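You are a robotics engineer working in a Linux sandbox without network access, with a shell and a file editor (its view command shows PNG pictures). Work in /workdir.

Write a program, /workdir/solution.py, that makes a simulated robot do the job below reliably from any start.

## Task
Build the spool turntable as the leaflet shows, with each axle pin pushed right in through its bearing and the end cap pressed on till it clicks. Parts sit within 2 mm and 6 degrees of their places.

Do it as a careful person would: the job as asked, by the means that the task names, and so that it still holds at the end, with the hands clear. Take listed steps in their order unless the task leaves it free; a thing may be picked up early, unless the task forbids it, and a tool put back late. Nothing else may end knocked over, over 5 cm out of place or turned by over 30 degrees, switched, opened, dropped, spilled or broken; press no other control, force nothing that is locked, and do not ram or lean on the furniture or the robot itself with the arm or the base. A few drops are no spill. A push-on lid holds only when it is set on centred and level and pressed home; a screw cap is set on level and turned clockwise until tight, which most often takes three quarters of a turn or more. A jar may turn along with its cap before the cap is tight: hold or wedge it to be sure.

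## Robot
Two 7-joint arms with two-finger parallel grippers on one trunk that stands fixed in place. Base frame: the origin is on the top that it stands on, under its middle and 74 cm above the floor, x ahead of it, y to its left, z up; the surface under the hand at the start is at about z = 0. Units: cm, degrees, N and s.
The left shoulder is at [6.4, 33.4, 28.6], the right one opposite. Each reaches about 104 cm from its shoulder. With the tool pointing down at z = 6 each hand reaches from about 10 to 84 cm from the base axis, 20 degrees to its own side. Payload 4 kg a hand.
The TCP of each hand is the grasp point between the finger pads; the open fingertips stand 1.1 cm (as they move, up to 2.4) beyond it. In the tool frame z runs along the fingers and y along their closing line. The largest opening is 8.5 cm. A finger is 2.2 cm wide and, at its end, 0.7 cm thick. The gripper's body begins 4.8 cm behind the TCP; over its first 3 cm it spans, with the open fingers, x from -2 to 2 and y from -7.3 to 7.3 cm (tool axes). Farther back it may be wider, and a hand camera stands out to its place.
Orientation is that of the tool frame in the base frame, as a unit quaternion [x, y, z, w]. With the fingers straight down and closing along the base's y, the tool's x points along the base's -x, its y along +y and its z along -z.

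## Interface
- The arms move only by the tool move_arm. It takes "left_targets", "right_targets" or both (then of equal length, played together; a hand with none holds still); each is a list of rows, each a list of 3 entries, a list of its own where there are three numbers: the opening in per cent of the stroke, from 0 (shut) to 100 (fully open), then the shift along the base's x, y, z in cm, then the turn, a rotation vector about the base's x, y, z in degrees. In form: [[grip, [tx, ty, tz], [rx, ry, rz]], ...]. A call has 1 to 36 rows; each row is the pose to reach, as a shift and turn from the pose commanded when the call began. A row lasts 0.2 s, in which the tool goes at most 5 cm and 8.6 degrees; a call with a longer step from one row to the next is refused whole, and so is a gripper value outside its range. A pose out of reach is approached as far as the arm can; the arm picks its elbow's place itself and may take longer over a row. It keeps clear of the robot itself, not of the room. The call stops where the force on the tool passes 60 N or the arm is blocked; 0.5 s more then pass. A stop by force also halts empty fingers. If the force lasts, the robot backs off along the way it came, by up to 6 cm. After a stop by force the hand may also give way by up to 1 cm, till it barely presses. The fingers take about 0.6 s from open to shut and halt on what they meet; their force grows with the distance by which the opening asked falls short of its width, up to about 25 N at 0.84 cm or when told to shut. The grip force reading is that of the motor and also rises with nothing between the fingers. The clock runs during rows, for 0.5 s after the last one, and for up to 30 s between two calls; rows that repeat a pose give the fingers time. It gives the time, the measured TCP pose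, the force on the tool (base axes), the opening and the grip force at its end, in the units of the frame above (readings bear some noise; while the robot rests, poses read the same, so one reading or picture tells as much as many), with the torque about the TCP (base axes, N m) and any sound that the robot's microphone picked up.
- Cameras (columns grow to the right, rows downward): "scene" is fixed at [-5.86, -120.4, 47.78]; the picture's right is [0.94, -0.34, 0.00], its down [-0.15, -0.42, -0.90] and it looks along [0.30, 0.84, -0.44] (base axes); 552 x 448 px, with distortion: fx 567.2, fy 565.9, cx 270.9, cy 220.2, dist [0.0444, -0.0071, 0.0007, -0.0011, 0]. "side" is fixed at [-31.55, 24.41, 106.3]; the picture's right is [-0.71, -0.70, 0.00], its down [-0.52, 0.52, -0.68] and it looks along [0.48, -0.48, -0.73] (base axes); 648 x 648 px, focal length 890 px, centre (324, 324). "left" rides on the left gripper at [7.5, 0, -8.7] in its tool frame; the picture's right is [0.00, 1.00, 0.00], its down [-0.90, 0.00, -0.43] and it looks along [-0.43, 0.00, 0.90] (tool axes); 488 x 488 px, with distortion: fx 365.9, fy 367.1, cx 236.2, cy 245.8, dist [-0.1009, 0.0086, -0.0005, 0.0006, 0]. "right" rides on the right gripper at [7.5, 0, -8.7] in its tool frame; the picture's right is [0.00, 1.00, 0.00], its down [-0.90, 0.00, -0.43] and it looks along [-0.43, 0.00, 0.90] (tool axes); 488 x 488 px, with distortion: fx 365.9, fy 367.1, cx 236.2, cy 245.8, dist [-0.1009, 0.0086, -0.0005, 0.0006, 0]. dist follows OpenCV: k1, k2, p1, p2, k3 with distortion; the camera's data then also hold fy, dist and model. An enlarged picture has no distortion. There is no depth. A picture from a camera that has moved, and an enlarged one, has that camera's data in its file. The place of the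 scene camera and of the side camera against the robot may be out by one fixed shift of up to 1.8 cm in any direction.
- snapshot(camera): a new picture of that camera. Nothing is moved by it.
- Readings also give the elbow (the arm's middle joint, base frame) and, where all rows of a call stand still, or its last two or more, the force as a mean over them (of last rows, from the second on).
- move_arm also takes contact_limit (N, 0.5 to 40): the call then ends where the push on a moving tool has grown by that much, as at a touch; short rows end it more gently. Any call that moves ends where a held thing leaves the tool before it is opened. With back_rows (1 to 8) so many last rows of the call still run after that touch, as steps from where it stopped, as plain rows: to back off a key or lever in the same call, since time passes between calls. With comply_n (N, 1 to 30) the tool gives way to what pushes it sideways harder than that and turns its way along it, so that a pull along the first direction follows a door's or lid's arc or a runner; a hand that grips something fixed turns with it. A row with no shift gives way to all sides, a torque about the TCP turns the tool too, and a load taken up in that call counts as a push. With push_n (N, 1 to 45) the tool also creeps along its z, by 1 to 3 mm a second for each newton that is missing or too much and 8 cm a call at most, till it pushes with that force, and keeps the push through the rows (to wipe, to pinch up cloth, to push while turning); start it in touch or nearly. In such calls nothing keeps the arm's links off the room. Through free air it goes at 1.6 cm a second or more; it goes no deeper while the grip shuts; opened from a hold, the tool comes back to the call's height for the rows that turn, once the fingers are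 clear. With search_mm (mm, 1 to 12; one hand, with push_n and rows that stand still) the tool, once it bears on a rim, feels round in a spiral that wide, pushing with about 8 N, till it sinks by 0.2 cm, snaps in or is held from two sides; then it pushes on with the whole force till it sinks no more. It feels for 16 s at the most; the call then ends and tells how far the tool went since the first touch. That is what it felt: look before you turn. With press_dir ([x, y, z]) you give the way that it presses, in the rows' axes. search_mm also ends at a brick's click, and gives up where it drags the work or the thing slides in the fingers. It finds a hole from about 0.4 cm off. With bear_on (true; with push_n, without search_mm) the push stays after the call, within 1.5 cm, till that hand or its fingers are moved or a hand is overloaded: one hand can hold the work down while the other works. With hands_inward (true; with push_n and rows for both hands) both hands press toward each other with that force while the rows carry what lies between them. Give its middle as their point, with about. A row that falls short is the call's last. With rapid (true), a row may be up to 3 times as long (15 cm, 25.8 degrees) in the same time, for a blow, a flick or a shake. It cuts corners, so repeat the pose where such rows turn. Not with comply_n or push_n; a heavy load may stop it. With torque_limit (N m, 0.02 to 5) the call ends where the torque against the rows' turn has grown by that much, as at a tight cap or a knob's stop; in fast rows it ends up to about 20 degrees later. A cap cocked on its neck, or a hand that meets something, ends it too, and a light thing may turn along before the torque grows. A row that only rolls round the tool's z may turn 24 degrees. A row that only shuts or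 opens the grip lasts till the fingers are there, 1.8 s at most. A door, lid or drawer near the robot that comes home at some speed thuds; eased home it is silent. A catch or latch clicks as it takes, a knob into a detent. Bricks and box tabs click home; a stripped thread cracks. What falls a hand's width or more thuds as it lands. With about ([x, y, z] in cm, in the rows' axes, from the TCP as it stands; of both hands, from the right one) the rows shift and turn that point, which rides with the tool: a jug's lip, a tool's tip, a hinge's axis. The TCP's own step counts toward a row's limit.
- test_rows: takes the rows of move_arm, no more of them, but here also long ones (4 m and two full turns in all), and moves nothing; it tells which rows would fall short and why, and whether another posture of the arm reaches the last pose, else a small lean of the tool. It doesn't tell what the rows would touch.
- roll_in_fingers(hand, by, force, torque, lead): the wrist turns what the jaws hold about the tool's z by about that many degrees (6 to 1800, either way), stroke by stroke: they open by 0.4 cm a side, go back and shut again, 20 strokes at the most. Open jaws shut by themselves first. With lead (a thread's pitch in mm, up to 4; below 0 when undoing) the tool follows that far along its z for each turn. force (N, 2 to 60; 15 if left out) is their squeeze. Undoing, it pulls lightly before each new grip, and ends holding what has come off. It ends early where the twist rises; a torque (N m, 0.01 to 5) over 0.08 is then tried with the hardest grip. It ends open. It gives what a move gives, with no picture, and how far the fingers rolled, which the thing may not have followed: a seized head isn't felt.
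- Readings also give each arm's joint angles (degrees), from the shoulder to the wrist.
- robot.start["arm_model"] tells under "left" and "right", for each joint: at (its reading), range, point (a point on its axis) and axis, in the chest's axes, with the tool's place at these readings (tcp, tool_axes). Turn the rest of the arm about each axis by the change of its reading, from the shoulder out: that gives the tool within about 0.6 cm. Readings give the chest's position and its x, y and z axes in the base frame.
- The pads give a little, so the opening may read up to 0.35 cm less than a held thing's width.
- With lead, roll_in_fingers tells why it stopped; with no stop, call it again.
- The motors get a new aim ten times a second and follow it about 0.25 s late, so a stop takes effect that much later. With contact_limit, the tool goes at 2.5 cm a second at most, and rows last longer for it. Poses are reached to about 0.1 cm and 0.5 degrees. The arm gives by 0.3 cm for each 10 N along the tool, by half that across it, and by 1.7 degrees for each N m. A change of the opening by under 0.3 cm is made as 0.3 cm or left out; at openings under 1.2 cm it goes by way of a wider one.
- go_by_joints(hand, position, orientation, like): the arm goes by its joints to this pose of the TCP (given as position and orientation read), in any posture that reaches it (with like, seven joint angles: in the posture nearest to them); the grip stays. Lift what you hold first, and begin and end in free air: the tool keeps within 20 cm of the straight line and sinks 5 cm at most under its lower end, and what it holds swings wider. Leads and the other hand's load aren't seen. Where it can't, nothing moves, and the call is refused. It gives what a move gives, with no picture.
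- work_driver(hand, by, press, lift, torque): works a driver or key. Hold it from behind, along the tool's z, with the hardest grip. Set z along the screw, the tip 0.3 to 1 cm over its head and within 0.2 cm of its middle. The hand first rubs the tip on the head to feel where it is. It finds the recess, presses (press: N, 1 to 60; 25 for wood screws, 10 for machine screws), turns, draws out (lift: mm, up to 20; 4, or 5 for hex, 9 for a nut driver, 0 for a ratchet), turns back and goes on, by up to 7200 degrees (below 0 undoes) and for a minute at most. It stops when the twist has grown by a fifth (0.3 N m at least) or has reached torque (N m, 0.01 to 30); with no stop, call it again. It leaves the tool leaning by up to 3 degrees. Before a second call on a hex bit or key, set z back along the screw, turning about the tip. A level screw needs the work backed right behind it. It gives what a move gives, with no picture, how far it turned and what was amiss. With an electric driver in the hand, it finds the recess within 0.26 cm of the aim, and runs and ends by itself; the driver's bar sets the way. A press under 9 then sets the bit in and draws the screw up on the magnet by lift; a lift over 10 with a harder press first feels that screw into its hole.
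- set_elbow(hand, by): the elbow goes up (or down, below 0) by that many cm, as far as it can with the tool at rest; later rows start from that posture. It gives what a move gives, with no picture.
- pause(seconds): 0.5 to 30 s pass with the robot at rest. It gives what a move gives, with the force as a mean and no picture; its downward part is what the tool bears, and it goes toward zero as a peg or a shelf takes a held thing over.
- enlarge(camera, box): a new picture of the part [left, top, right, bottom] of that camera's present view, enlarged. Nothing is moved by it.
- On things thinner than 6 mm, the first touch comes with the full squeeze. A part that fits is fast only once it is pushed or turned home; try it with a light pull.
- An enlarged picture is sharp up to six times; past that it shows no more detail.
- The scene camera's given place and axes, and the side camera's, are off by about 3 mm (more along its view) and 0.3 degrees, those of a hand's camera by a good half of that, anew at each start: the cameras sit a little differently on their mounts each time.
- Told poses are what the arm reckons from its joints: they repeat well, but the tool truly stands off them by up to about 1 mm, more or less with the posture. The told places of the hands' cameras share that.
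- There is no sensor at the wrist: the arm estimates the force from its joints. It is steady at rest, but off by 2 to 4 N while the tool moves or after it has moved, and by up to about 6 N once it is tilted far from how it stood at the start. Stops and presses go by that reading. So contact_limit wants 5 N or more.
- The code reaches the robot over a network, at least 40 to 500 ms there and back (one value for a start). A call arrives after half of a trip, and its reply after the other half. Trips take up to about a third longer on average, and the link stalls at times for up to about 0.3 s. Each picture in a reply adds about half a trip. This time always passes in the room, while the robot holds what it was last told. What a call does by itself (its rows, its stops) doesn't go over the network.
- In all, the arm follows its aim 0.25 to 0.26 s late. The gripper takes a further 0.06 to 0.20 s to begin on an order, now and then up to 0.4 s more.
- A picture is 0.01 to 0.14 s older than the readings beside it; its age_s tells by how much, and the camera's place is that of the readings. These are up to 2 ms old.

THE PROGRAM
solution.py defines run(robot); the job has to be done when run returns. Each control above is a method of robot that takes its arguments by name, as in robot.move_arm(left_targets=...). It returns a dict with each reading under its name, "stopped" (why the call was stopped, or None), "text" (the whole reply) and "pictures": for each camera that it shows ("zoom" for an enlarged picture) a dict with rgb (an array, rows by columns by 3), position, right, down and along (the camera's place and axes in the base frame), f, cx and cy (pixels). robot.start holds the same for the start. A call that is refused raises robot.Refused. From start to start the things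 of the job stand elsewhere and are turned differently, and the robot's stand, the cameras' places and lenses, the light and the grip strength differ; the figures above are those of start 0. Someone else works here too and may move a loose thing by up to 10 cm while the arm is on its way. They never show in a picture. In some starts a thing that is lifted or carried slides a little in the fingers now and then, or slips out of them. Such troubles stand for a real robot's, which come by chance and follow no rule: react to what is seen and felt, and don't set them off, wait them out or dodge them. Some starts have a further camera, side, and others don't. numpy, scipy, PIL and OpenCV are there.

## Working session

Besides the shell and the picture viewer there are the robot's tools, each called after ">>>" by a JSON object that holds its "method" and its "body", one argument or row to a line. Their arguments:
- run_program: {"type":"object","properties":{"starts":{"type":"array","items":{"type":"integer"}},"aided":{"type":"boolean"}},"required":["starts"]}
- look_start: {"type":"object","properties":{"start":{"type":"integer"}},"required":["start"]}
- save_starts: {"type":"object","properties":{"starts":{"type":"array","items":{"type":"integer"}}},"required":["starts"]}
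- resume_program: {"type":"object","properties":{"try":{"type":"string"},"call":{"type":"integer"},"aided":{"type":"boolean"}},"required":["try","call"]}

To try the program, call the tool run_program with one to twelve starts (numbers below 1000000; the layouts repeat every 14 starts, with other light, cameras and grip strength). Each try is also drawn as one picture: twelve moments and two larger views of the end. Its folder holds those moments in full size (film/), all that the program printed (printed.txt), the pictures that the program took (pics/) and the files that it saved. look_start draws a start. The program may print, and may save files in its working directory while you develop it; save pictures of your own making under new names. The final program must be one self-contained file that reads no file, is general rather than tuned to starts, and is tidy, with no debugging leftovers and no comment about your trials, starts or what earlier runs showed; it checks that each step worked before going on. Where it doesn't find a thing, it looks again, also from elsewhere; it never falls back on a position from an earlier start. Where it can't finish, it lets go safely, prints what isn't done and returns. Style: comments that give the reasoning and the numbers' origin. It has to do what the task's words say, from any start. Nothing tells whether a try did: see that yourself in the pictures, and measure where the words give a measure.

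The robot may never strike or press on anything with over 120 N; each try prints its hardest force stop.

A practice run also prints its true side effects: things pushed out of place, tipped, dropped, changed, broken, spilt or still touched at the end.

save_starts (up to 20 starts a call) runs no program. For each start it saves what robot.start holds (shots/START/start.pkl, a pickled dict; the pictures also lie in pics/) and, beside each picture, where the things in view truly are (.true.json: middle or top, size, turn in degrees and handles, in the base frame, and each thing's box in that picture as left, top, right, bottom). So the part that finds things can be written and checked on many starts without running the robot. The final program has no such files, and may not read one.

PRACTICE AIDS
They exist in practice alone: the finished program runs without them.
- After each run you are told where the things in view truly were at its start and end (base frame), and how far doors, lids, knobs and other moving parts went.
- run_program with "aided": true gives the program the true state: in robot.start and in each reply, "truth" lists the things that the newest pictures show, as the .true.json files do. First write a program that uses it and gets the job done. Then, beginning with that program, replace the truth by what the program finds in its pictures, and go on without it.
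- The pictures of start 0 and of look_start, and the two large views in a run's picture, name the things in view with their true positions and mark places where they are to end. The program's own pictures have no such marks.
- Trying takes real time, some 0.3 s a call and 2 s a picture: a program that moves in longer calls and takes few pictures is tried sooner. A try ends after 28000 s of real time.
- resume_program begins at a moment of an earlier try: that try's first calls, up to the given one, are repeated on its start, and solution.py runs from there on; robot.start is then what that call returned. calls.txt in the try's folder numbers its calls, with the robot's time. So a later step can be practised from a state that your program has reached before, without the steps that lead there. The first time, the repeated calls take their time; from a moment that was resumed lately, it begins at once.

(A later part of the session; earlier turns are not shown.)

```bash
cd /workdir; ./lg 033_start53 365 400 | cut -c1-260; echo; ./lg 033_start53 450 500 | cut -c1-260
```

```text
365 578 mv l 2 [29.02 -1.51 3.19] [-1 -1 0] F [-.6 -.7 .1] w 2.19 q [42 40 -19 111 23 32 104] 
366 579 mv l 3 [28.97 -1.45 5.19] [-1 -1 0] F [-.9 -.5 -1.7] w 2.19 q [41 38 -21 111 22 35 105] 
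368 581 see#104 measure_load l bearing s=.89 L=14 d=[-.02 -.03 -.03] a=.1 z=3.61 err [0 -.06 .11] T [28.9, -1.4, 3.5] y-90 t0
368 581 PLACE the bearing on the post
370 586 mv l 14 [21.7 -26.02 9.59] [-30 0 0] F [.6 -.8 -.8] w 2.16 q [62 55 -28 64 25 67 120] 
372 587 see#105 locate l base s=.87 L=58 d=[0 .02 .02] a=.1 z=.07 err [-.06 -.03 .07] T [21.6, -26.0, 3.0] y127 t0
373 587 see#106 measure_load l bearing s=.89 L=14 d=[.02 -.01 .2] a=.2 z=8.23 err [-.03 -.02 .13] T [21.7, -26.0, 8.1] y-119 t0
374 590 mv l 1 [21.54 -26.07 9.6] [-31 0 0] F [.5 -.3 -1.1] w 2.16 q [63 55 -28 64 25 67 120] 
375 591 mv l 3 feel [21.66 -26. 8.08] [-31 0 0] F [0. -.5 .2] w 2.16 q [62 56 -28 65 26 65 120] 
377 592 see#107 measure_load l bearing s=.88 L=14 d=[-.06 0 .05] a=.1 z=6.78 err [-.03 -.09 .08] T [21.6, -25.9, 6.7] y-120 t0
378 592 see#108 locate l base s=.89 L=54 d=[-.02 -.02 -0.] a=.1 z=.07 err [-.08 -.05 .07] T [21.6, -26.0, 3.0] y127 t0
379 595 mv l 1 [21.56 -26.09 8.14] [-31 -1 0] F [-.4 -1.5 -.7] w 2.16 q [63 57 -28 64 25 66 120] 
380 597 mv l 12 feel [21.56 -26.04 7.6] [-31 -1 0] F [-.1 -.4 -.4] w 2.16 q [63 57 -28 64 26 65 120] stopped in row 4 (left hand): the force on the tool changed by as much as was asked; the commanded pose now lies on the row's line, as far along as the tool go
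381 598 mv l 2 [21.55 -26.1 8.29] [-30 0 0] F [.2 .4 -1.6] w 2.16 q [63 56 -28 65 26 65 120] 
381 598 !! place the bearing stuck 3.0 cm short of its place
381 598 RECOVER 
383 601 PLACE the bearing on the post
385 607 mv l 24 [21.4 -25.49 9.61] [108 0 0] F [-.6 0. -1.7] w 2.16 q [77 51 4 67 -4 63 -1] 
386 612 mv l 22 [21.59 -26.1 9.41] [-113 0 0] F [-.3 .2 -.4] w 2.16 q [92 55 36 66 -31 68 -123] 
388 614 see#109 locate l base s=.88 L=54 d=[0. .03 -.01] a=.1 z=.06 err [-.08 -.02 .06] T [21.6, -26.0, 3.0] y127 t0
389 614 see#110 measure_load l bearing s=.87 L=14 d=[.03 -.02 .26] a=.2 z=8.33 err [.02 -.07 .13] T [21.6, -26.0, 8.2] y158 t0
390 616 mv l 1 [21.49 -26.01 9.42] [-113 0 0] F [-.6 -.2 -.6] w 2.16 q [92 55 36 66 -31 68 -123] 
391 618 mv l 4 feel [21.52 -26.07 7.81] [-113 1 0] F [.1 -.8 .5] w 2.16 q [91 56 35 68 -32 65 -122] 
393 619 see#111 measure_load l bearing s=.86 L=14 d=[0. -.01 .06] a=.1 z=6.78 err [-.05 -.06 .08] T [21.6, -26.0, 6.7] y158 t1
394 619 see#112 locate l base s=.91 L=51 d=[-.04 -.01 -0.] a=.1 z=.05 err [-.12 -.03 .05] T [21.6, -26.0, 3.0] y127 t0
395 622 mv l 1 [21.42 -26.07 7.87] [-113 0 0] F [.1 -1.1 .4] w 2.16 q [92 56 36 67 -32 66 -122] 
396 623 mv l 1 [21.47 -26.04 7.9] [-113 0 0] F [-.4 -.7 .5] w 2.16 q [92 56 36 67 -32 66 -123] 
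397 626 mv l 12 feel [21.52 -26.1 4.36] [-113 0 0] F [.1 .1 .1] w 2.16 q [91 59 34 68 -33 62 -122] 
398 628 mv l 2 [21.52 -26.12 4.39] [-113 0 0] F [.2 .1 .2] w 2.73 q [91 59 34 68 -33 62 -122] 
399 630 mv l 6 [21.49 -26.09 9.35] [-113 0 0] F [.4 -.7 .3] w 2.73 q [91 55 35 66 -31 68 -123] 
399 630 INSPECT bearing

450 721 mv l 2 [-.39 -21.46 2.6] [59 0 0] F [-.4 -1. -.4] w 2.19 q [95 50 -2 84 2 46 23] 
451 723 mv l 3 [-.45 -21.51 4.6] [59 0 0] F [-.6 -.1 -.9] w 2.19 q [95 48 -2 84 2 48 23] 
453 724 see#125 measure_load l cap s=.99 L=5 d=[.03 0. -.06] a=2.5 z=2.72 err [-.04 -.02 .02] T [-.4, -21.5, 2.7] y-46 t0
453 724 PLACE the end cap
455 732 mv l 24 [21.66 -25.9 10.26] [91 -2 0] F [-.5 -.5 -.4] w 2.19 q [77 50 5 68 -5 60 18] 
456 733 mv l 2 [21.53 -25.96 10.19] [91 -2 0] F [.2 -.4 -.1] w 2.19 q [77 50 5 68 -5 60 18] 
458 735 see#126 locate l platter s=.95 L=49 d=[.03 -.08 .08] a=.5 z=2.77 err [-.03 -.05 .07] T [21.6, -26.0, 3.8] y48 t0
459 735 see#127 measure_load l cap s=.98 L=5 d=[-.01 .01 -.01] a=1.0 z=8.35 err [-.05 -.03 .05] T [21.6, -26.0, 8.3] y-14 t2
460 737 mv l 1 [21.58 -26.07 10.16] [91 -2 0] F [-.4 .2 -.5] w 2.19 q [77 50 5 67 -5 62 18] 
461 738 mv l 3 feel [21.59 -26.03 9.01] [91 -1 0] F [.2 -.2 -.2] w 2.19 q [77 51 5 68 -5 60 18] 
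463 740 see#128 measure_load l cap s=.97 L=5 d=[-.02 -.02 .03] a=.2 z=7.19 err [-.11 -.01 -.01] T [21.7, -26.1, 7.2] y-14 t1
464 740 see#129 locate l platter s=.91 L=46 d=[-.03 -.01 .07] a=.6 z=2.75 err [-.05 -.06 .05] T [21.6, -26.0, 3.8] y48 t0
465 743 mv l 5 feel [21.58 -26.02 8.49] [91 -1 0] F [-.4 -.2 -1.] w 2.19 q [77 52 5 67 -5 60 18] stopped in row 5 (left hand): the force on the tool changed by as much as was asked; the commanded pose now lies on the row's line, as far along as the tool got st
466 744 mv l 2 [21.75 -26.11 9.05] [91 -1 0] F [-.8 -.6 -1.2] w 2.19 q [77 51 5 67 -5 61 18] 
466 744 !! place the cap stuck .7 cm short of its place
466 744 RECOVER 
468 747 PLACE the end cap
470 750 mv l 8 [21.57 -26.12 10.17] [113 -1 1] F [-.5 -1.3 .1] w 2.19 q [79 51 10 66 -9 63 -2] 
472 751 see#130 locate l platter s=.95 L=49 d=[.02 .03 .06] a=1.2 z=2.74 err [-.04 -.03 .04] T [21.6, -26.0, 3.8] y48 t0
473 751 see#131 measure_load l cap s=.96 L=5 d=[.02 .01 -0.] a=.0 z=8.33 err [-.11 .05 .03] T [21.7, -26.2, 8.3] y8 t1
474 753 mv l 1 [21.66 -26.08 10.2] [113 -1 0] F [-.8 -.9 .3] w 2.19 q [80 51 10 66 -9 63 -3] 
475 755 mv l 3 feel [21.56 -26.04 9.05] [113 -1 0] F [-.6 -1.6 .7] w 2.19 q [80 52 10 67 -9 62 -3] 
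477 756 see#132 measure_load l cap s=.99 L=5 d=[-.02 -.01 .01] a=.3 z=7.21 err [-.04 .02 .01] T [21.6, -26.1, 7.2] y8 t1
478 756 see#133 locate l platter s=.92 L=46 d=[-.01 -.01 .09] a=.3 z=2.78 err [-.04 -.04 .08] T [21.6, -26.0, 3.8] y48 t0
479 758 mv l 1 [21.64 -26.1 9.] [113 -1 1] F [-.8 -1.5 .5] w 2.19 q [79 51 10 68 -9 60 -2] 
480 760 mv l 5 feel [21.58 -26.02 8.48] [113 -1 1] F [-1.8 -.6 1.2] w 2.19 q [79 51 9 68 -9 60 -2] stopped in row 5 (left hand): the force on the tool changed by as much as was asked; the commanded pose now lies on the row's line, as far along as the tool got 
481 761 mv l 2 [21.64 -26.08 9.06] [113 -1 0] F [-.7 -1. .7] w 2.19 q [80 51 9 68 -8 61 -2] 
481 761 !! place the cap stuck .7 cm short of its place
481 761 RECOVER 
483 764 PLACE the end cap
485 766 mv l 6 [21.58 -26.11 10.23] [106 -1 0] F [-.3 -.8 -1.3] w 2.19 q [79 50 8 67 -7 62 3] 
487 768 see#134 locate l platter s=.96 L=49 d=[-.02 -.01 .09] a=.5 z=2.77 err [-.06 -.05 .07] T [21.6, -26.0, 3.8] y48 t0
488 768 see#135 measure_load l cap s=.99 L=5 d=[0 .01 0.] a=.3 z=8.39 err [-.13 -.04 -.01] T [21.7, -26.1, 8.4] y1 t1
489 770 mv l 1 [21.65 -26.06 10.24] [105 -1 1] F [-.4 -.7 -.5] w 2.19 q [78 50 7 67 -7 62 4] 
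490 772 mv l 3 feel [21.56 -26.03 8.91] [106 -1 0] F [-.5 -.7 -.7] w 2.19 q [78 51 7 68 -7 60 4] 
492 773 see#136 measure_load l cap s=.95 L=5 d=[.06 -.02 .03] a=.7 z=7.10 err [-.09 .02 0.] T [21.7, -26.1, 7.1] y1 t1
493 773 see#137 locate l platter s=.93 L=45 d=[.01 0. .08] a=.3 z=2.77 err [-.05 -.04 .07] T [21.6, -26.0, 3.8] y48 t0
494 775 mv l 1 [21.57 -26.05 9.02] [106 -2 0] F [-.4 -1.5 -1.2] w 2.19 q [78 50 7 69 -7 58 4] 
495 777 mv l 5 feel [21.53 -26.04 8.53] [105 -2 0] F [-.3 -.9 .3] w 2.19 q [78 51 7 70 -7 58 4] stopped in row 5 (left hand): the force on the tool changed by as much as was asked; the commanded pose now lies on the row's line, as far along as the tool got sto
496 778 mv l 1 [21.64 -25.94 9.02] [106 -2 0] F [-.2 -.3 .3] w 2.19 q [78 50 7 69 -7 58 4] 
496 778 !! place the cap stuck .8 cm short of its place
496 778 RECOVER 
498 781 PUT_DOWN 
498 781 PLACE a spare place
500 786 mv l 20 [21.91 -5.06 10.01] [-149 -2 0] F [-.1 -1.1 -.8] w 2.19 q [95 34 37 111 -25 44 -75] 
```

```bash
cd /workdir; cat src/5_arm.py
```

```text
# ----------------------------------------------------------------------------------------------
# One arm: what it can reach, and its moves and pictures.
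# ----------------------------------------------------------------------------------------------

class Setback(Exception):
    """Something didn't go as planned. The step is tried again from what is seen then."""


class Failure(Exception):
    """The job cannot be finished."""


# From arm_model: shoulder to elbow, elbow to wrist, and wrist to TCP.
UPPER_ARM, FOREARM, WRIST = 42.1, 31.4, 30.95


class Arm:
    """The latest readings of an arm, and what it holds."""

    def __init__(self, robot, name):
        self.robot, self.name = robot, name
        first_joint = robot.start['arm_model'][name]['point'][0]
        self.shoulder = np.array(robot.start['chest position']) + [*first_joint[:2], 0]
        self.lens = robot.start['pictures'][name]
        self.mounts = []
        self.table_blueness = None
        self.load, self.grasp = None, None       # the part in the fingers, and its pose in the tool frame
        self.taken_from, self.mishaps = None, 0  # where that part lay, and how often placing it has failed
        self.grip = 100.0
        self.shunned = []                        # tool poses at which something has failed
        self.rested = True
        self.read(robot.start)

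    def read(self, reply):
        self.tool = pose(reply[self.name + '_position'],
                         Rotation.from_quat(reply[self.name + '_orientation']).as_matrix())
        self.width = reply[self.name + '_width']
        self.force = np.array(reply[self.name + '_contact_force'])
        if self.load:
            self.load.pose = self.tool @ self.grasp
        return reply

    # ---- Reach

    def strain(self, tools):
        """For an array of tool poses: 0 where the arm is at ease with its elbow up, more near a limit,
        and infinite past it. The limits are those of the joints, less a margin. The upper arm also
        has to lean toward the wrist: if it passes the vertical, joint 1 can run round to its end."""
        pointing = tools[..., :3, 2]
        wrist = tools[..., :3, 3] - WRIST * pointing - self.shoulder
        span = norm(wrist, axis=-1, keepdims=True)
        outward = wrist / span
        upward = Z - outward * outward[..., 2:]
        upward /= norm(upward, axis=-1, keepdims=True)
        along = (span ** 2 + FOREARM ** 2 - UPPER_ARM ** 2) / (2 * span)
        forearm = (along * outward - np.sqrt(np.maximum(FOREARM ** 2 - along ** 2, 0)) * upward) / FOREARM
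        hinge = np.cross(forearm, pointing)
        bend = np.degrees(np.arctan2(norm(hinge, axis=-1), (forearm * pointing).sum(-1)))
        spin = np.degrees(np.arctan2((hinge * tools[..., :3, 0]).sum(-1), -(hinge * tools[..., :3, 1]).sum(-1)))
        # Joint 5 turns the hinge of the wrist out of the level when the tool leans sideways.
        twist = np.degrees(np.arccos(np.clip((hinge * np.cross(upward, outward)).sum(-1)
                                             / np.maximum(norm(hinge, axis=-1), 1e-6), -1, 1)))
        elbow_out = ((wrist - FOREARM * forearm) * wrist)[..., :2].sum(-1) / norm(wrist[..., :2], axis=-1)
        # Each entry is the room left to a limit, over the width of the zone in which it is felt.
        room = np.stack([(span[..., 0] - 25.2) / 2, (72.3 - span[..., 0]) / 3,              # joint 4
                         (elbow_out - 2) / 5,                                               # joint 2
                         (bend - 15) / 12, (112 - bend) / 8,                                # joint 6
                         (163 - abs(spin)) / 20,                                            # joint 7
                         (80 - twist) / 25,                                                 # joint 5
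                         (150 - abs(azimuth(wrist))) / 10,                                  # joint 1
                         (110 + np.sign(self.shoulder[1]) * azimuth(wrist)) / 30])          # not behind the trunk
        return np.where((room > 0).all(0), 0.3 * (np.maximum(1 - room, 0) ** 2).sum(0), np.inf)

    def coordinates(self, tool):
        """Numbers in which a straight line is an easy motion for the joints: the wrist's distance and
        bearing from the shoulder, the TCP's height, the tool's lean (two angles) and its spin."""
        wrist = place_of(tool) - WRIST * tool[:3, 2] - self.shoulder
        local = turn(Z, -azimuth(wrist)) @ tool[:3, :3]
        lean = unit(np.cross(-Z, local[:, 2])) * angle_between(-Z, local[:, 2])
        spin = azimuth((turn(unit(lean), -norm(lean)) @ local)[:, 0])
        return np.array([np.hypot(*wrist[:2]), azimuth(wrist), tool[2, 3], lean[0], lean[1], spin])

    def tool_at(self, coordinates):
        distance, bearing, height, *lean, spin = coordinates
        lean = np.array([*lean, 0])
        rotation = turn(Z, bearing) @ turn(unit(lean), norm(lean)) @ tool_rotation(180 + spin)
        position = self.shoulder + distance * heading(bearing) + WRIST * rotation[:, 2]
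        return pose([*position[:2], height], rotation)

    def swing(self, start, end):
        """Poses along a straight line in those coordinates, at most 3 cm and 7 degrees apart. That
        stays under the 5 cm and 8.6 degrees of a row."""
        probes = [self.tool_at(start + (end - start) * k) for k in np.linspace(0, 1, 9)]
        count = 8 * max(max(norm(place_of(b) - place_of(a)) / 3, norm(rotation_vector(b[:3, :3] @ a[:3, :3].T)) / 7)
                        for a, b in zip(probes, probes[1:]))
        return [self.tool_at(start + (end - start) * k) for k in np.linspace(0, 1, int(count) + 2)[1:]]

    # ---- Moves

    def rows(self, path):
        """Rows count from the commanded pose. Counting them from the measured one instead takes
        out whatever error the last move left."""
        rows, last = [], np.zeros(3)
        for goal in path:
            vector = rotation_vector(goal[:3, :3] @ self.tool[:3, :3].T)
            # Past half a turn, keep going the same way round.
            last = min(vector, vector - 360 * unit(vector), key=lambda option: norm(option - last))
            rows.append([float(self.grip), (place_of(goal) - place_of(self.tool)).tolist(), last.tolist()])
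        return rows

    def would_reach(self, path, then):
        """The robot's own test, which also knows where the arm would meet the rest of the robot."""
        every = len(path) // 30 + 1          # a call has 36 rows at most
        try:
            reply = self.robot.test_rows(**{self.name + '_targets': self.rows([*path[::-every][::-1], *then])})
        except self.robot.Refused:
            return False
        return not reply.get(self.name + ' hand would fall short')

    def command(self, path, **options):
        self.rested = False
        try:
            return self.read(self.robot.move_arm(**{self.name + '_targets': self.rows(path)}, **options))
        except self.robot.Refused as reason:
            raise Setback(f'a move was refused ({reason})')

    def follow(self, path):
        """Move along a path, and check that the hand got there."""
        # 24 rows keep a call's whole turn under 180 degrees.
        for first in range(0, len(path), 24):
            reply = self.command(path[first:first + 24])
            if reply['stopped']:
                raise Setback(f'the {self.name} arm stopped: {reply["stopped"]}')
            if norm(place_of(self.tool) - place_of(path[first:first + 24][-1])) > 1.0:
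                raise Setback(f'the {self.name} arm fell short')

    def go(self, goal, step=2.0):
        self.follow(straight(self.tool, goal, step))

    def is_at(self, goal, distance, angle):
        return (norm(place_of(goal) - place_of(self.tool)) <= distance
                and norm(rotation_vector(goal[:3, :3] @ self.tool[:3, :3].T)) <= angle)

    def settle(self, goal):
        """Correct an error of place above half a mm, which is about the least that the joints resolve."""
        for _ in range(2):
            if not self.is_at(goal, 0.05, 1.0):
                self.go(goal, 1.0)

    def feel(self, goal, step=0.3):
        """Go slowly, and stop at a touch of 7 N, as the force reading wanders by up to 4 N in motion.
        Returns how far short of the goal the hand is."""
        step = max(step, norm(place_of(goal) - place_of(self.tool)) / 34)
        reply = self.command(straight(self.tool, goal, step), contact_limit=7.0)
        return norm(place_of(goal) - place_of(self.tool)) if reply['stopped'] else 0.0

    def open_to(self, width):
        self.grip = float(np.clip(100 * width / OPEN, 0, 100))
        self.command([self.tool] * 2)

    def raise_elbow(self):
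        """The elbow drifts sideways in long moves, and that uses up the range of the wrist."""
        with suppress(self.robot.Refused):
            self.read(self.robot.set_elbow(hand=self.name, by=20))

    def has_dropped(self):
        """The opening can read up to 0.35 cm less than the width of what is held."""
        return self.load is not None and self.width < held_width(self.load.kind, self.grasp) - 0.45

    def wait(self, seconds):
        self.read(self.robot.pause(seconds=seconds))
        self.rested = True

    # ---- Pictures

    @property
    def mount(self):
        return np.median(self.mounts, axis=0) if self.mounts else CAMERA_PLACE

    @property
    def eye(self):
        return apply(self.tool, self.mount)

    def look(self, points=None, border=0.5):
        """A picture of those points and `border` cm around them, or else of the whole view."""
        if not self.rested:
            self.wait(0.5)           # a picture is a little older than the readings that go with it
        size = self.lens['rgb'].shape[0] - 1
        low, side = np.zeros(2), size
        if points is not None:
            local = (apply(inverse(self.tool), points) - self.mount) @ CAMERA_AXES.T
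            depth = np.maximum(local[:, 2:], 3.0)
            slopes = np.clip(local[:, :2] / depth, -1, 1)
            slopes *= 1 + self.lens.get('dist', [0])[0] * (slopes ** 2).sum(1, keepdims=True)
            pixels = np.clip(self.lens['f'] * slopes + [self.lens['cx'], self.lens['cy']], 0, size)
            extent = np.ptp(pixels, axis=0).max() + 2 * border * self.lens['f'] / depth.mean()
            side = int(np.clip(extent, size / 6, size))          # past six times a picture shows no more detail
            low = np.clip((pixels.min(0) + pixels.max(0) - side) / 2, 0, size - side)
        left, top = int(low[0]), int(low[1])
        reply = self.robot.enlarge(camera=self.name, box=[left, top, left + side, top + side])
        return Picture(reply['pictures']['zoom'], self.tool, self.width, self.mount)
```

```bash
cd /workdir; grep -c "stuck" runs/02[5-9]_start*/log.txt runs/030_start*/log.txt | tr '\n' ' ' | sed 's/runs\///g; s/\/log.txt//g'; echo; grep -h "stuck" runs/02[5-9]_start*/log.txt runs/030_start*/log.txt | cut -c1-100; cat src/2_shapes.py
```

```text
025_start13:0 025_start3:0 025_start5:0 025_start6:0 025_start8:0 025_start9:0 026_start15:0 026_start16:0 026_start18:1 026_start19:0 026_start21:0 026_start24:0 026_start25:0 026_start26:1 029_start16:0 029_start21:0 029_start28:0 029_start30:0 029_start31:0 029_start33:0 029_start34:0 029_start35:0 029_start36:2 029_start37:0 029_start40:0 029_start41:0 030_start14:0 030_start17:0 030_start20:1 030_start22:0 030_start27:0 030_start39:0 
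 420  506.3 !! place the cap stuck 0.7 cm short of its place
 486  647.1 !! place the cap stuck 0.8 cm short of its place
 394  477.4 !! place the bearing stuck 3.1 cm short of its place
 488  603.4 !! place the cap stuck 0.7 cm short of its place
 101  143.7 !! place the bearing stuck 1.9 cm short of its place


# ----------------------------------------------------------------------------------------------
# Shapes of the hand and the parts, as unions of convex solids. The sizes are measured in
# enlarged hand-camera pictures; the bearing is a standard 608 (22 x 7 mm, 8 mm bore).
# ----------------------------------------------------------------------------------------------

class Solid:
    """A convex body or a flat patch. `colour` tells its outline from other edges: the colour lies
    inside the outline, or outside it for a hole. With traced=False it only hides other things."""

    def __init__(self, corners, colour=None, hole=False, traced=True):
        self.corners = np.asarray(corners, float)
        self.colour, self.hole, self.traced = colour, hole, traced
        flat = np.linalg.svd(self.corners - self.corners.mean(0), compute_uv=False)[2] < 1e-6
        self.faces = None if flat else np.unique(ConvexHull(self.corners).equations.round(5), axis=0)
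        self.middle = self.corners.mean(0)
        self.radius = norm(self.corners - self.middle, axis=1).max()

    def distance(self, points):
        """How far each point lies outside the body, or a little less near its edges."""
        return (points @ self.faces[:, :3].T + self.faces[:, 3]).max(1)

    def hides(self, points, eye):
        """For each point, whether the line of sight to it runs through the body."""
        if self.faces is None:
            return np.zeros(len(points), bool)
        normals, offsets = self.faces[:, :3], self.faces[:, 3] + 0.02      # grazing doesn't count
        slope = (points - eye) @ normals.T
        crossing = -(normals @ eye + offsets) / np.where(abs(slope) < 1e-9, 1e-9, slope)
        enters = np.where(slope < 0, crossing, 0).max(1)
        leaves = np.where(slope >= 0, crossing, 1).min(1)
        return enters < np.minimum(leaves, 1)


def rings(*profile, sides=40):
    """Corners of a body of revolution about z, from (radius, height) pairs."""
    angles = np.arange(sides) * 2 * np.pi / sides
    return np.vstack([np.c_[r * np.cos(angles), r * np.sin(angles), np.full(sides, z)] for r, z in profile])


def box(xs, ys, zs):
    return np.array([[x, y, z] for x in xs for y in ys for z in zs], float)


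# Base: the origin lies on the table under the post, and x points to the first fork.
BASE_RADIUS, BASE_TOP, SHOULDER_TOP, POST_TOP = 6.1, 0.37, 2.85, 6.0
FORK_RADIUS, FORK_OUTSIDE, AXLE_HEIGHT = 5.0, 5.96, 1.6


def fork_wall(fork, inner, outer):
    """A wall between two distances from the post, with a round top and 0.9 mm chamfers."""
    corners = []
    for x, r in ((inner, 0.715), (inner + 0.09, 0.805), (outer - 0.09, 0.805), (outer, 0.715)):
        corners += [(x, r * np.cos(a), AXLE_HEIGHT + r * np.sin(a)) for a in np.linspace(0, np.pi, 13)]
        corners += [(x, -r, BASE_TOP), (x, r, BASE_TOP)]
    return Solid(np.array(corners) @ turn(Z, 120 * fork).T)


def fork_hole(fork, radius):
    circle = rings((0.5, 0), sides=24)[:, [2, 0, 1]] + [radius, 0, AXLE_HEIGHT]
    return Solid(circle @ turn(Z, 120 * fork).T)


# Each fork is two walls with a slot for the bearing between them. The post is thicker below its shoulder.
BASE_DISC = Solid(rings((BASE_RADIUS, 0.12), (BASE_RADIUS, BASE_TOP), sides=64), 'orange')
FORKS = [fork_wall(k, *wall) for k in range(3) for wall in ((4.05, 4.605), (5.415, FORK_OUTSIDE))]
FORKS += [fork_hole(k, radius) for k in range(3) for radius in (4.05, FORK_OUTSIDE)]
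POST = [Solid(rings((0.59, BASE_TOP), (0.59, SHOULDER_TOP), sides=20), traced=False),
        Solid(rings((0.395, SHOULDER_TOP), (0.395, POST_TOP - 0.1), (0.3, POST_TOP), sides=24))]

# The other parts have their axis along z. The bearing is known by its red seals, as its bare steel
# only mirrors what is around. The pin's origin is under its head, and z points to its tip, which
# is glossy and takes on the colour of a fork in front of it.
SEAL_RADII = 0.584, 0.95
PIN_HEAD, PIN_SHANK = 1.57, 1.93
PLATTER_RADIUS, HUB_RADIUS, HUB_TOP = 6.8, 2.6, 2.2
CAP_HEIGHT = 1.5
SHAPES = {
    'base': [BASE_DISC] + FORKS + POST,
    'bearing': [Solid(rings((1.05, -0.345), (1.1, -0.295), (1.1, 0.295), (1.05, 0.345)))]
    + [Solid(rings((radius, side * 0.34)), 'red', hole=radius == SEAL_RADII[0])
       for radius in SEAL_RADII for side in (-1, 1)],
    'pin': [Solid(rings((0.71, -PIN_HEAD), (0.81, 0.09 - PIN_HEAD), (0.81, 0), sides=6), 'green'),
            Solid(rings((0.385, 0), (0.385, PIN_SHANK - 0.125), sides=24), 'green'),
            Solid(rings((0.385, PIN_SHANK - 0.125), (0.263, PIN_SHANK), sides=24))],
    'platter': [Solid(rings((PLATTER_RADIUS, 0), (PLATTER_RADIUS, 0.4), sides=64)),
                Solid(rings((HUB_RADIUS, 0.4), (HUB_RADIUS, HUB_TOP)), traced=False),
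                Solid(rings((HUB_RADIUS - 0.015, HUB_TOP))), Solid(rings((0.55, HUB_TOP), sides=24))],
    # The bore is about all that tells the cap's ends apart, so it counts twice.
    'cap': [Solid(rings((1.06, -0.75), (1.1, -0.71), (1.1, 0.6), (0.95, 0.75)), 'red')]
    + [Solid(rings((0.48, -0.75), sides=24), hole=True)] * 2,
}

# The hand, in its tool frame, from the robot's data sheet and from pictures of it.
CAMERA_PLACE = np.array([7.5, 0.0, -8.7])
CAMERA_AXES = np.array([Y, unit(np.array([-0.903, 0, -0.43])), unit(np.array([-0.43, 0, 0.903]))])
OPEN = 8.5


def fingertip(width):
    """How far the fingertips stand beyond the TCP: 1.1 cm open and 2.4 shut, on links 5.7 cm long."""
    return 2.42 - 5.7 + np.sqrt(5.7 ** 2 - (width / 2 - 0.6) ** 2)


def hand_corners(width, margin=0.0):
    """The convex pieces of a hand in its tool frame: a pad, its backing and its links on each side,
    then palm, wrist, cable box, camera and camera housing."""
    tip, pad, m = fingertip(width), width / 2, margin
    links = [(pad + 0.15 - m, tip - 3.75 + m), (pad + 1.3, tip - 3.6 + m), (pad + 3.1 + m, tip - 4.3 + m),
             (6.5 + 0.06 * width + m, -7.0), (6.7, -9.0), (0.6 - m, -8.0)]
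    finger = [box((-1.1 - m, 1.1 + m), (pad - m, pad + 0.7 + m), (tip - 3.75, tip + m)),
              box((-0.8 - m, 0.8 + m), (pad + 0.7, pad + 1.3 + m), (tip - 3.75, tip - 0.7 + m)),
              np.array([(side * (m + (1.5 if z > -5 else 2.0)), y, z) for y, z in links for side in (-1, 1)])]
    return finger + [piece * [1, -1, 1] for piece in finger] + [
        box((-2 - m, 2 + m), (-2.4, 2.4), (-10, -4.7 + m)), rings((3.8, -10), (4.6, -33), sides=12),
        box((-5.4, -3), (-1.7, 1.7), (-11.8, -8.1)), box((6.4, 9.7), (-1.5, 1.5), (-11.4, -8.0)),
        box((3, 7.6), (-4.5, 4.5), (-16, -14))]


def hand_solids(width, margin):
    """The pieces that the hand's own camera can see."""
    return [Solid(corners, traced=False) for corners in hand_corners(width, margin)[:7]]


def surface_points(corners, spacing):
    """Points spread over the surface of a convex body."""
    points = []
    for triangle in corners[ConvexHull(corners).simplices]:
        count = int(norm(triangle - np.roll(triangle, 1, 0), axis=1).max() / spacing) + 1
        a, b = np.triu_indices(count + 1)
        points.append(np.c_[a, b - a, count - b] @ triangle / count)
    points = np.vstack(points)
    return np.vstack([corners, points[np.unique(np.rint(points / spacing), axis=0, return_index=True)[1]]])


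@lru_cache(maxsize=None)
def hand_points(width):
    """Close together on the fingers, which work among the parts, and wider apart behind them."""
    spacings = [0.6, 0.8, 1.1] * 2 + [1.0, 2.5, 1.2, 1.2, 1.5]
    return np.vstack([surface_points(*piece) for piece in zip(hand_corners(width), spacings)])


PART_POINTS = {kind: np.vstack([surface_points(solid.corners, 0.8) for solid in shape if solid.faces is not None])
               for kind, shape in SHAPES.items()}
RADII = {kind: norm(points[:, :2], axis=1).max() for kind, points in PART_POINTS.items()}

# The bearing rack is screwed to the table: a plate, three slots for standing bearings and a peg for a flat one.
RACK_SLOTS = -4.75, -0.75, 3.25
RACK = [Solid(box((-9.3, 9.3), (-1.5, 1.5), (0, 0.4)))]
RACK += [Solid(box((x - 0.7, x + 0.7), (-0.9, 0.9), (0.4, 1.1))) for x in RACK_SLOTS]
RACK_BEARINGS = [pose([x, 0, 1.5], np.array([Y, Z, X]).T) for x in RACK_SLOTS] + [pose([6.65, 0, 1.6])]

# The table stands against a wall, which is 60 cm or more ahead of the robot.
WALL = 58.0

# The robot's own trunk: a foot, a plate over it and a pole that leans back. Each arm stands on a column.
TRUNK = [Solid(rings((4.9, 0), (4.9, 5), (3.8, 9), sides=16)), Solid(box((-11, 6.8), (-2.9, 2.9), (9, 11.5))),
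         Solid(np.vstack([box((-2.3, 2.3), (-2.3, 2.3), [11]), box((-16, -2), (-5, 5), [75])]))]
COLUMN = Solid(np.vstack([rings((5.0, 0), (5.0, 75), sides=16), box([-5.8], (-2, 2), (0, 12))]))
# The robot keeps its hands over a cm away from a column, and swings its elbow about if asked to go nearer.
COLUMN_GUARD = Solid(rings((5.8, 0), (5.8, 75), sides=16))
```

```bash
cd /workdir; cat src/7_scene.py
```

```text
# ----------------------------------------------------------------------------------------------
# Keeping track of the parts.
# ----------------------------------------------------------------------------------------------

# Views that together cover the table in front of the leaflets and around the arms' columns: the hand's
# bearing from its shoulder, and its spin. An idle hand is parked at its first view.
SURVEY = {'left': [(45, 30), (-40, -110), (-65, 0)],
          'right': [(-80, 0), (-120, 0), (-50, -40), (-20, -55), (20, 55), (50, 40), (70, 0)]}

# How much of a part's outline must lie on edges. Bare steel mirrors its surroundings, so it gives least.
SUPPORT = {'base': 0.62, 'bearing': 0.45, 'pin': 0.65, 'platter': 0.6, 'cap': 0.6}


class Scene:
    """The hands, the parts and what is known of their places."""

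    def __init__(self, robot):
        self.arms = [Arm(robot, name) for name in ('left', 'right')]
        self.room = Room(self.arms)
        self.base, self.platter, self.cap = Part('base'), Part('platter'), Part('cap')
        self.bearings, self.pins = [Part('bearing') for _ in range(4)], [Part('pin') for _ in range(3)]
        self.room.parts = [self.base, *self.bearings, *self.pins, self.platter, self.cap]
        self.overview, self.explained, self.cramped = None, [], False

    # ---- Getting about

    def route(self, arm, goal, *then):
        """Bring a hand to a pose from which it can go on to the others. Returns False if there is no way."""
        if arm.is_at(goal, 0.15, 1.5):
            return True
        width = max(arm.width, arm.grip * OPEN / 100)
        for attempt, path in enumerate(islice(routes(self.room, arm, goal, width), 4)):
            if attempt == 1:
                arm.raise_elbow()
            if arm.would_reach(path, then):
                arm.follow(path)
                return True
        arm.shunned.append([goal, *then][-1])
        return False

    @staticmethod
    def survey_pose(arm, bearing, spin):
        return arm.tool_at([PARK_DISTANCE, bearing, PARK_HEIGHT, 0, 0, spin])

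    def park(self, arm):
        if not self.route(arm, self.survey_pose(arm, *SURVEY[arm.name][0])):
            raise Setback(f'the {arm.name} hand cannot get out of the way')

    def travel(self, arm, goal, *then):
        """Like route, after the other hand has made room."""
        for other in self.arms:
            if other is not arm:
                self.park(other)
        return self.route(arm, goal, *then)

    def visits(self, target, distance, count, arms=None, sights=()):
        """Bring a hand to one viewpoint after another. A platter in the fingers blocks the view."""
        arms = [arm for arm in arms or self.arms if arm.load is not self.platter]
        ways = islice(viewpoints(self.room, arms, target, distance, sights), count + 3)
        return islice((arm for arm, tool in ways if self.travel(arm, tool)), count)

    # ---- Parts whose places are about known

    def sight(self, arm, part, guesses, spread, reach, axes=np.eye(3)):
        """Take a picture of a part and fit its shape, starting from each guess."""
        shape = SHAPES[part.kind]
        corners = np.vstack([apply(guess, solid.corners) for guess in guesses for solid in shape])
        picture = arm.look(corners, reach + 0.3)
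        others = self.room.robot + self.room.bodies(without=[part])
        return max((fit(picture, shape, guess, spread, reach, others, axes) for guess in guesses),
                   key=lambda found: found.score)

    @staticmethod
    def starts(kind, frame, distance):
        """A bearing's rings lie close together and can catch an outline that starts off, so start from all sides."""
        return [frame] + [shifted(frame, distance * heading(angle)) for angle in range(0, 360, 90) if kind == 'bearing']

    def locate(self, arm, part, reach):
        """Measure a part that rests within `reach` of where it was. Its height is known from what it
        rests on, to within the 1 mm by which the hand's pose may be off. Returns False if the hand
        hides too much of it to tell."""
        covered = part is self.base and self.platter.seat          # the platter then tells where the base is
        seen = self.platter if covered else part
        lean = 3.0 if part.kind == 'bearing' else 0.3              # a bearing has play in its slot
        found = self.sight(arm, seen, self.starts(seen.kind, seen.pose, reach / 2),
                           [reach, reach, 0.06, lean, lean, 8 * reach], reach)
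        if part is self.base and found.length < 20:                # of about 70 cm in all
            return False
        if found.support < SUPPORT[seen.kind]:
            part.found = False
            raise Setback(f'the {part.kind} is not where it was')
        part.pose = shifted(part.pose, level_shift(seen.pose, found.pose)) if covered else found.pose
        return True

    def locate_base(self, arm):
        """Measure the base with this hand, so that the errors of the arm cancel. Returns False if
        the hand had to leave its place for that."""
        if self.locate(arm, self.base, 0.8):
            return True
        if any(self.locate(arm, self.base, 0.8) for _ in self.visits(place_of(self.base.pose), 24, 2, [arm])):
            return False
        raise Setback('the base is hidden')

    def base_gave_way(self, arm, shift):
        """Whether the base has gone along with most of that shift."""
        before = self.base.pose
        found = self.sight(arm, self.base, [before, shifted(before, shift)], [0.3, 0.3, 0.02, 0.2, 0.2, 2], 0.3)
        if found.support >= SUPPORT['base']:
            self.base.pose = found.pose
        return (place_of(self.base.pose) - place_of(before)) @ shift > 0.5 * shift @ shift

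    def measure_load(self, arm):
        """Measure the part in the fingers. The pads centre it and keep its axis parallel to them, but it
        may slide or swivel between them."""
        part = arm.load
        if part.kind != 'pin' and is_lengthwise(arm.grasp):
            return          # the pads hide it, and held like that it only goes to another place on the table
        guesses, axes, roll = [part.pose], arm.tool[:3, :3], 0.5
        if part.kind == 'pin' and not is_lengthwise(arm.grasp):
            # A pin lies on a flat, so it is taken across its corners (1.61 cm). In the fingers it may roll
            # onto its flats (1.40 cm) and sink by 2.5 mm. The opening tells how far it has rolled.
            for _ in range(5):
                if 1.44 < arm.width < 1.57:          # it is rolling just now, and can't be measured
                    arm.wait(1.0)
            was = (azimuth(arm.grasp[1]) + 30) % 60 - 30
            now = 30.0 if arm.width < 1.5 else 0.0
            rolled = part.pose @ pose(rotation=turn(Z, was - now))
            guesses = [rolled, shifted(rolled, 0.25 * arm.tool[:3, 2])] if abs(abs(was) - now) > 15 else [rolled]
            axes, roll = np.array([rolled[:3, 2], axes[:, 1], np.cross(rolled[:3, 2], axes[:, 1])]).T, 4.0
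        # First look where it should be, then further afield.
        for reach, swivel in ((0.3, 8), (0.9, 30)):
            starts = [pose(place_of(guess), turn(axes[:, 1], angle) @ guess[:3, :3])
                      for guess in guesses for angle in (0, -swivel, swivel)]
            found = self.sight(arm, part, starts, [reach / 2, 0.03, reach / 2, roll, 20 * reach, 0.5], reach, axes)
            if found.support >= SUPPORT[part.kind]:
                part.pose, arm.grasp = found.pose, inverse(arm.tool) @ found.pose
                return
        raise Setback(f'the {part.kind} in the fingers is unclear')

    def inspect(self, part):
        """Look at a part in its seat, which leaves it little freedom except along its way out."""
        seat = part.seat
        place, way = place_of(seat.pose), seat.way_out
        at_hand = [arm for arm in self.arms if level_distance(place_of(arm.tool), place) < 4 and arm.tool[2, 3] < 15]
        for arm in chain(at_hand, self.visits(place, 17, 3)):
            if self.locate(arm, self.base, 0.8):
                guesses = [pose(place_of(seat.pose) + out * unit(way), part.pose[:3, :3]) for out in (0, 0.5, 1)]
                found = self.sight(arm, part, guesses, [0.4, 0.06, 0.06, 3, 3, 3], 0.4, axes_along(way))
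                if found.support >= max(SUPPORT[part.kind], 0.5):
                    part.pose = found.pose
                    part.checked = is_in(part, seat)
                    if part.checked:
                        return
        part.set_seat(None)
        part.found = False
        raise Setback(f'the {part.kind} is not in its place')

    def doubt_all(self):
        """After the base has been moved or struck, each part on it has to be seen in its seat again."""
        for part in self.room.parts:
            part.checked = False

    # ---- The first look round

    def sweep(self, offset):
        """Bring the hands to views from all over the table, with their bearings changed by `offset`."""
        for arm in self.arms:
            for bearing, spin in SURVEY[arm.name][::-1 if arm.name == 'left' else 1]:
                if not arm.load and self.travel(arm, self.survey_pose(arm, bearing + offset, spin)):
                    yield arm

    def calibrate(self, arm, pictures):
        """The camera's place on the hand, and the colour of the table in its pictures."""
        arm.mounts += [mount for mount in map(measure_mount, pictures) if mount is not None]
        blueness = []
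        for picture in pictures:
            picture.eye = apply(picture.tool, arm.mount)
            rows, columns = picture.rgb.shape[:2]
            ground = picture.on_level(np.stack(np.meshgrid(np.arange(columns), np.arange(rows)), -1), 0)
            # The robot stands on the table, and most of what lies just in front of it is bare.
            bare = (abs(ground[..., 0] - 17) < 13) & (abs(ground[..., 1]) < 45)
            blueness.append(picture.blueness()[bare & ~picture.covered_by(picture.hand + self.room.robot)])
        arm.table_blueness = np.median(np.concatenate(blueness))

    def candidates(self, view, kind):
        """Places in a top view where a part of that kind may lie."""
        ground = grown(footprints(self.room.bodies()), 0.5)
        if kind in ('base', 'platter'):
            centre = view.disc('orange' if kind == 'base' else 'grey', RADII[kind], ground)
            return [] if centre is None else [centre]
        # Seen from above a pin covers 4 cm2, the cap 3 to 7, and a bearing 1.5 to 4, not all of it bright.
        colour, *areas = {'pin': ('green', 1.2, 8), 'cap': ('red', 2, 10), 'bearing': ('steel', 0.4, 7)}[kind]
        return [points.mean(0) for points in view.blobs(view.share(colour), *areas, ground)]

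    def identify(self, part, place):
        """Look closely, and if need be again from elsewhere, at whether and how the part lies on the table there."""
        for arm in self.visits(np.array([*place, 0.5]), 30, 2):
            found = self.sight(arm, part, resting_poses(part.kind, place), [0.7, 0.7, 0.1, 1, 1, 15], 0.8)
            if found.support >= SUPPORT[part.kind]:
                if part is self.base and part.pose is not None:
                    # The three forks look alike; take it that the base has turned as little as may be.
                    found.pose = max(found.pose @ SPINS[::16], key=lambda frame: frame[:3, 0] @ part.pose[:3, 0])
                part.pose, part.found = found.pose, True
                return True
        return False

    def set_rack(self, rack):
        self.room.rack = [(solid, rack) for solid in RACK]
        for bearing, frame in zip(self.bearings, RACK_BEARINGS):
            bearing.pose, bearing.found = rack @ frame, True

    def measure_rack(self, rack):
        """The top view gives the rack to about a cm. A close look at the flat bearing does better."""
        flat = self.bearings[-1]
        guesses = [flat.pose @ pose(shift * X) for shift in (-0.8, 0, 0.8)]
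        for arm in self.visits(place_of(flat.pose), 25, 2):
            found = self.sight(arm, flat, guesses, [0.5, 0.5, 0.05, 1, 1, 1], 0.6)
            if self.may_be(flat, found, 0.75):          # lying flat, it shows its whole seal
                self.set_rack(shifted(rack, level_shift(flat.pose, found.pose)))
                return

    def chart(self, bodies):
        """Whatever the survey showed on the table, other than these bodies, becomes an obstacle."""
        self.explained += bodies
        # Slanted views smear a thing by up to 2 cm beyond its foot.
        self.room.table, heights = self.overview.obstacles(grown(footprints(self.explained), 2.0))
        # The map is good to 3 mm. The hands keep a cm further off, unless a part lies too near for that.
        self.room.heights = heights if self.cramped else cv2.dilate(heights + (heights > 0), ring_kernel(0, 0.75))

    def survey(self):
        """Map the table and find the parts. A second round, from other places, adds what the first missed."""
        for arm in self.arms:
            # Nothing is known yet, so only go up, and in from the wall.
            arm.go(shifted(arm.tool, max(PARK_HEIGHT - arm.tool[2, 3], 0) * Z), 3.0)
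            arm.go(self.survey_pose(arm, *arm.coordinates(arm.tool)[[1, 5]]), 3.0)
        pictures = []
        for offset in (0, 15):
            pictures += [(arm, arm.look()) for arm in self.sweep(offset)]
            for arm in self.arms:
                self.calibrate(arm, [picture for taker, picture in pictures if taker is arm])
            view = TopView()
            for arm, picture in pictures:
                view.add(picture, arm.table_blueness, self.room.robot)
            places = {kind: self.candidates(view, kind) for kind in ('base', 'pin', 'platter', 'cap')}
            discs = [(Solid(rings((RADII[kind], 0))), pose([*place, 0]))
                     for kind in places for place in places[kind][:3 if kind == 'pin' else 1]]
            rack = view.rack(grown(footprints(discs), 0.25))
            if rack is not None and len(places['pin']) >= 3 and all(places.values()):
                break
        self.overview = view
        if rack is not None:
            self.set_rack(rack)
        self.chart(self.room.robot + self.room.rack + discs)
        if rack is not None:
            self.measure_rack(rack)
        for kind in places:
            for place in places[kind]:
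                missing = [part for part in self.room.parts if part.kind == kind and not part.found]
                if missing:
                    self.identify(missing[0], place)
        self.chart(self.room.bodies())

    # ---- Parts that someone has moved, or that have fallen

    def outlooks(self, part):
        """(arm, places where the part may be) for view after view: first round its last place, then everywhere."""
        last, rounds = np.zeros(2), [self.sweep(0), self.sweep(15)]
        if part.pose is not None:
            last = part.pose[:2, 3]
            rounds[:0] = [self.visits(np.array([*last, 0]), distance, 3) for distance in (30, 45)]
        for arm in chain(*rounds):
            if not arm.load and arm.grip < 100:
                arm.open_to(OPEN)
            view = TopView()
            view.add(arm.look(), arm.table_blueness, self.room.robot + self.lookalikes(part))
            places = [place for place in self.candidates(view, part.kind) if self.room.table[cell_of(place)]]
            yield arm, sorted(places, key=lambda place: norm(place - last))[:3]

    def lookalikes(self, part):
        """Known bodies that could be taken for a lost part. The rack and the post glint like a bearing."""
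        if part in (self.base, self.platter):
            return []
        bodies = [body for other in (*self.bearings, *self.pins, self.cap) for body in other.bodies()]
        if part.kind == 'bearing':
            bodies += self.room.rack + ([(POST[1], self.base.pose)] if self.base.found else [])
        return bodies

    def landings(self, kind, eye, place):
        """Poses in which a part that is seen toward that place may lie, on the table or on what stands there."""
        ray = np.linspace(eye, [*place, 0.5], 150)
        landed = ray[:, 2] < 0.501
        for solid, frame in self.room.bodies():
            if solid.radius > HUB_RADIUS and kind != 'platter':
                landed |= solid.distance(apply(inverse(frame), ray)) < 0.5
        floor, frames = ray[landed.argmax(), 2] - 0.5, []
        for resting in resting_poses(kind, np.zeros(2)):
            middle = ray[np.argmax(ray[:, 2] < floor + max(resting[2, 3], 0.501))]
            frames += self.starts(kind, shifted(resting, [*middle[:2], floor]), 0.7)
        if kind == 'platter':           # it may lean on the base
            middle = ray[np.argmax(ray[:, 2] < 3)]
            frames += [pose(middle, turn(heading(angle), lean)) for angle in range(0, 360, 45) for lean in (12, 30)]
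        return frames

    def may_be(self, part, found, support):
        """Whether a fit shows this part and not another of its kind. Under 4 cm of outline fits anywhere."""
        twins = [other for other in self.room.parts if other.found and other is not part and other.kind == part.kind]
        return (found.support > support and found.length > 4
                and all(norm(place_of(twin.pose) - place_of(found.pose)) > 1 for twin in twins))

    def triangulate(self, part, seats):
        """The pose of a part that may lie anywhere and anyhow. One view gives the line on which it
        lies, and a second, from another side, how far along that line."""
        reach = 1.2 if part is self.platter else 0.7
        for count, (arm, places) in enumerate(self.outlooks(part)):
            eye = arm.eye
            choices = [self.landings(part.kind, eye, place) for place in places]
            if count < 3 and part.pose is not None:
                # It may also be where it was, or have fallen straight down from there.
                last = place_of(part.pose)
                choices += [[part.pose], self.landings(part.kind, eye, last[:2])]
                choices += [[seat.pose] for seat in seats if level_distance(place_of(seat.pose), last) < 3]
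            leads = [self.sight(arm, part, guesses, [1.5, 0.6, 0.6, 12, 12, 12], reach,
                                axes_along(place_of(guesses[0]) - eye)) for guesses in choices]
            leads = [lead for lead in leads if self.may_be(part, lead, SUPPORT[part.kind])]
            for lead in sorted(leads, key=lambda lead: -lead.score)[:2]:
                sight = place_of(lead.pose) - eye
                # The cap is nearly alike at both ends.
                guesses = [lead.pose, lead.pose @ FLIP] if part is self.cap else [lead.pose]
                for other in self.visits(place_of(lead.pose), 22, 2, sights=[sight]):
                    found = self.sight(other, part, guesses, [1.0, 0.1, 0.1, 8, 8, 8], 0.7, axes_along(sight))
                    if self.may_be(part, found, max(SUPPORT[part.kind], 0.6)):
                        return at_rest(part.kind, found.pose, BASE_TOP if self.is_over_base(found.pose) else 0)
        raise Failure(f'the {part.kind} cannot be found')

    def is_over_base(self, frame, radius=0.0):
        return self.base.found and level_distance(place_of(frame), place_of(self.base.pose)) < BASE_RADIUS + radius

    def search(self, part, seats):
        """Find a lost part, which may also have fallen into one of these seats."""
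        unseen = part.pose is None
        if part is not self.base:
            part.pose, part.found = self.triangulate(part, seats), True
            part.set_seat(next((seat for seat in seats if is_in(part, seat)), None))
        elif self.platter.seat:
            # The platter hides the base. If it is level and at its height, the base is under it.
            frame, part.found = self.triangulate(self.platter, []), True
            if abs(frame[2, 3] - self.platter.pose[2, 3]) < 0.4 and angle_between(frame[:3, 2], Z) < 4:
                part.pose = shifted(part.pose, level_shift(self.platter.pose, frame))
            else:
                self.platter.set_seat(None)
                self.platter.pose = frame
        elif any(self.identify(part, place) for _, places in self.outlooks(part) for place in places):
            self.doubt_all()
        else:
            raise Failure('the base cannot be found')
        if unseen:
            self.chart(part.bodies())
```

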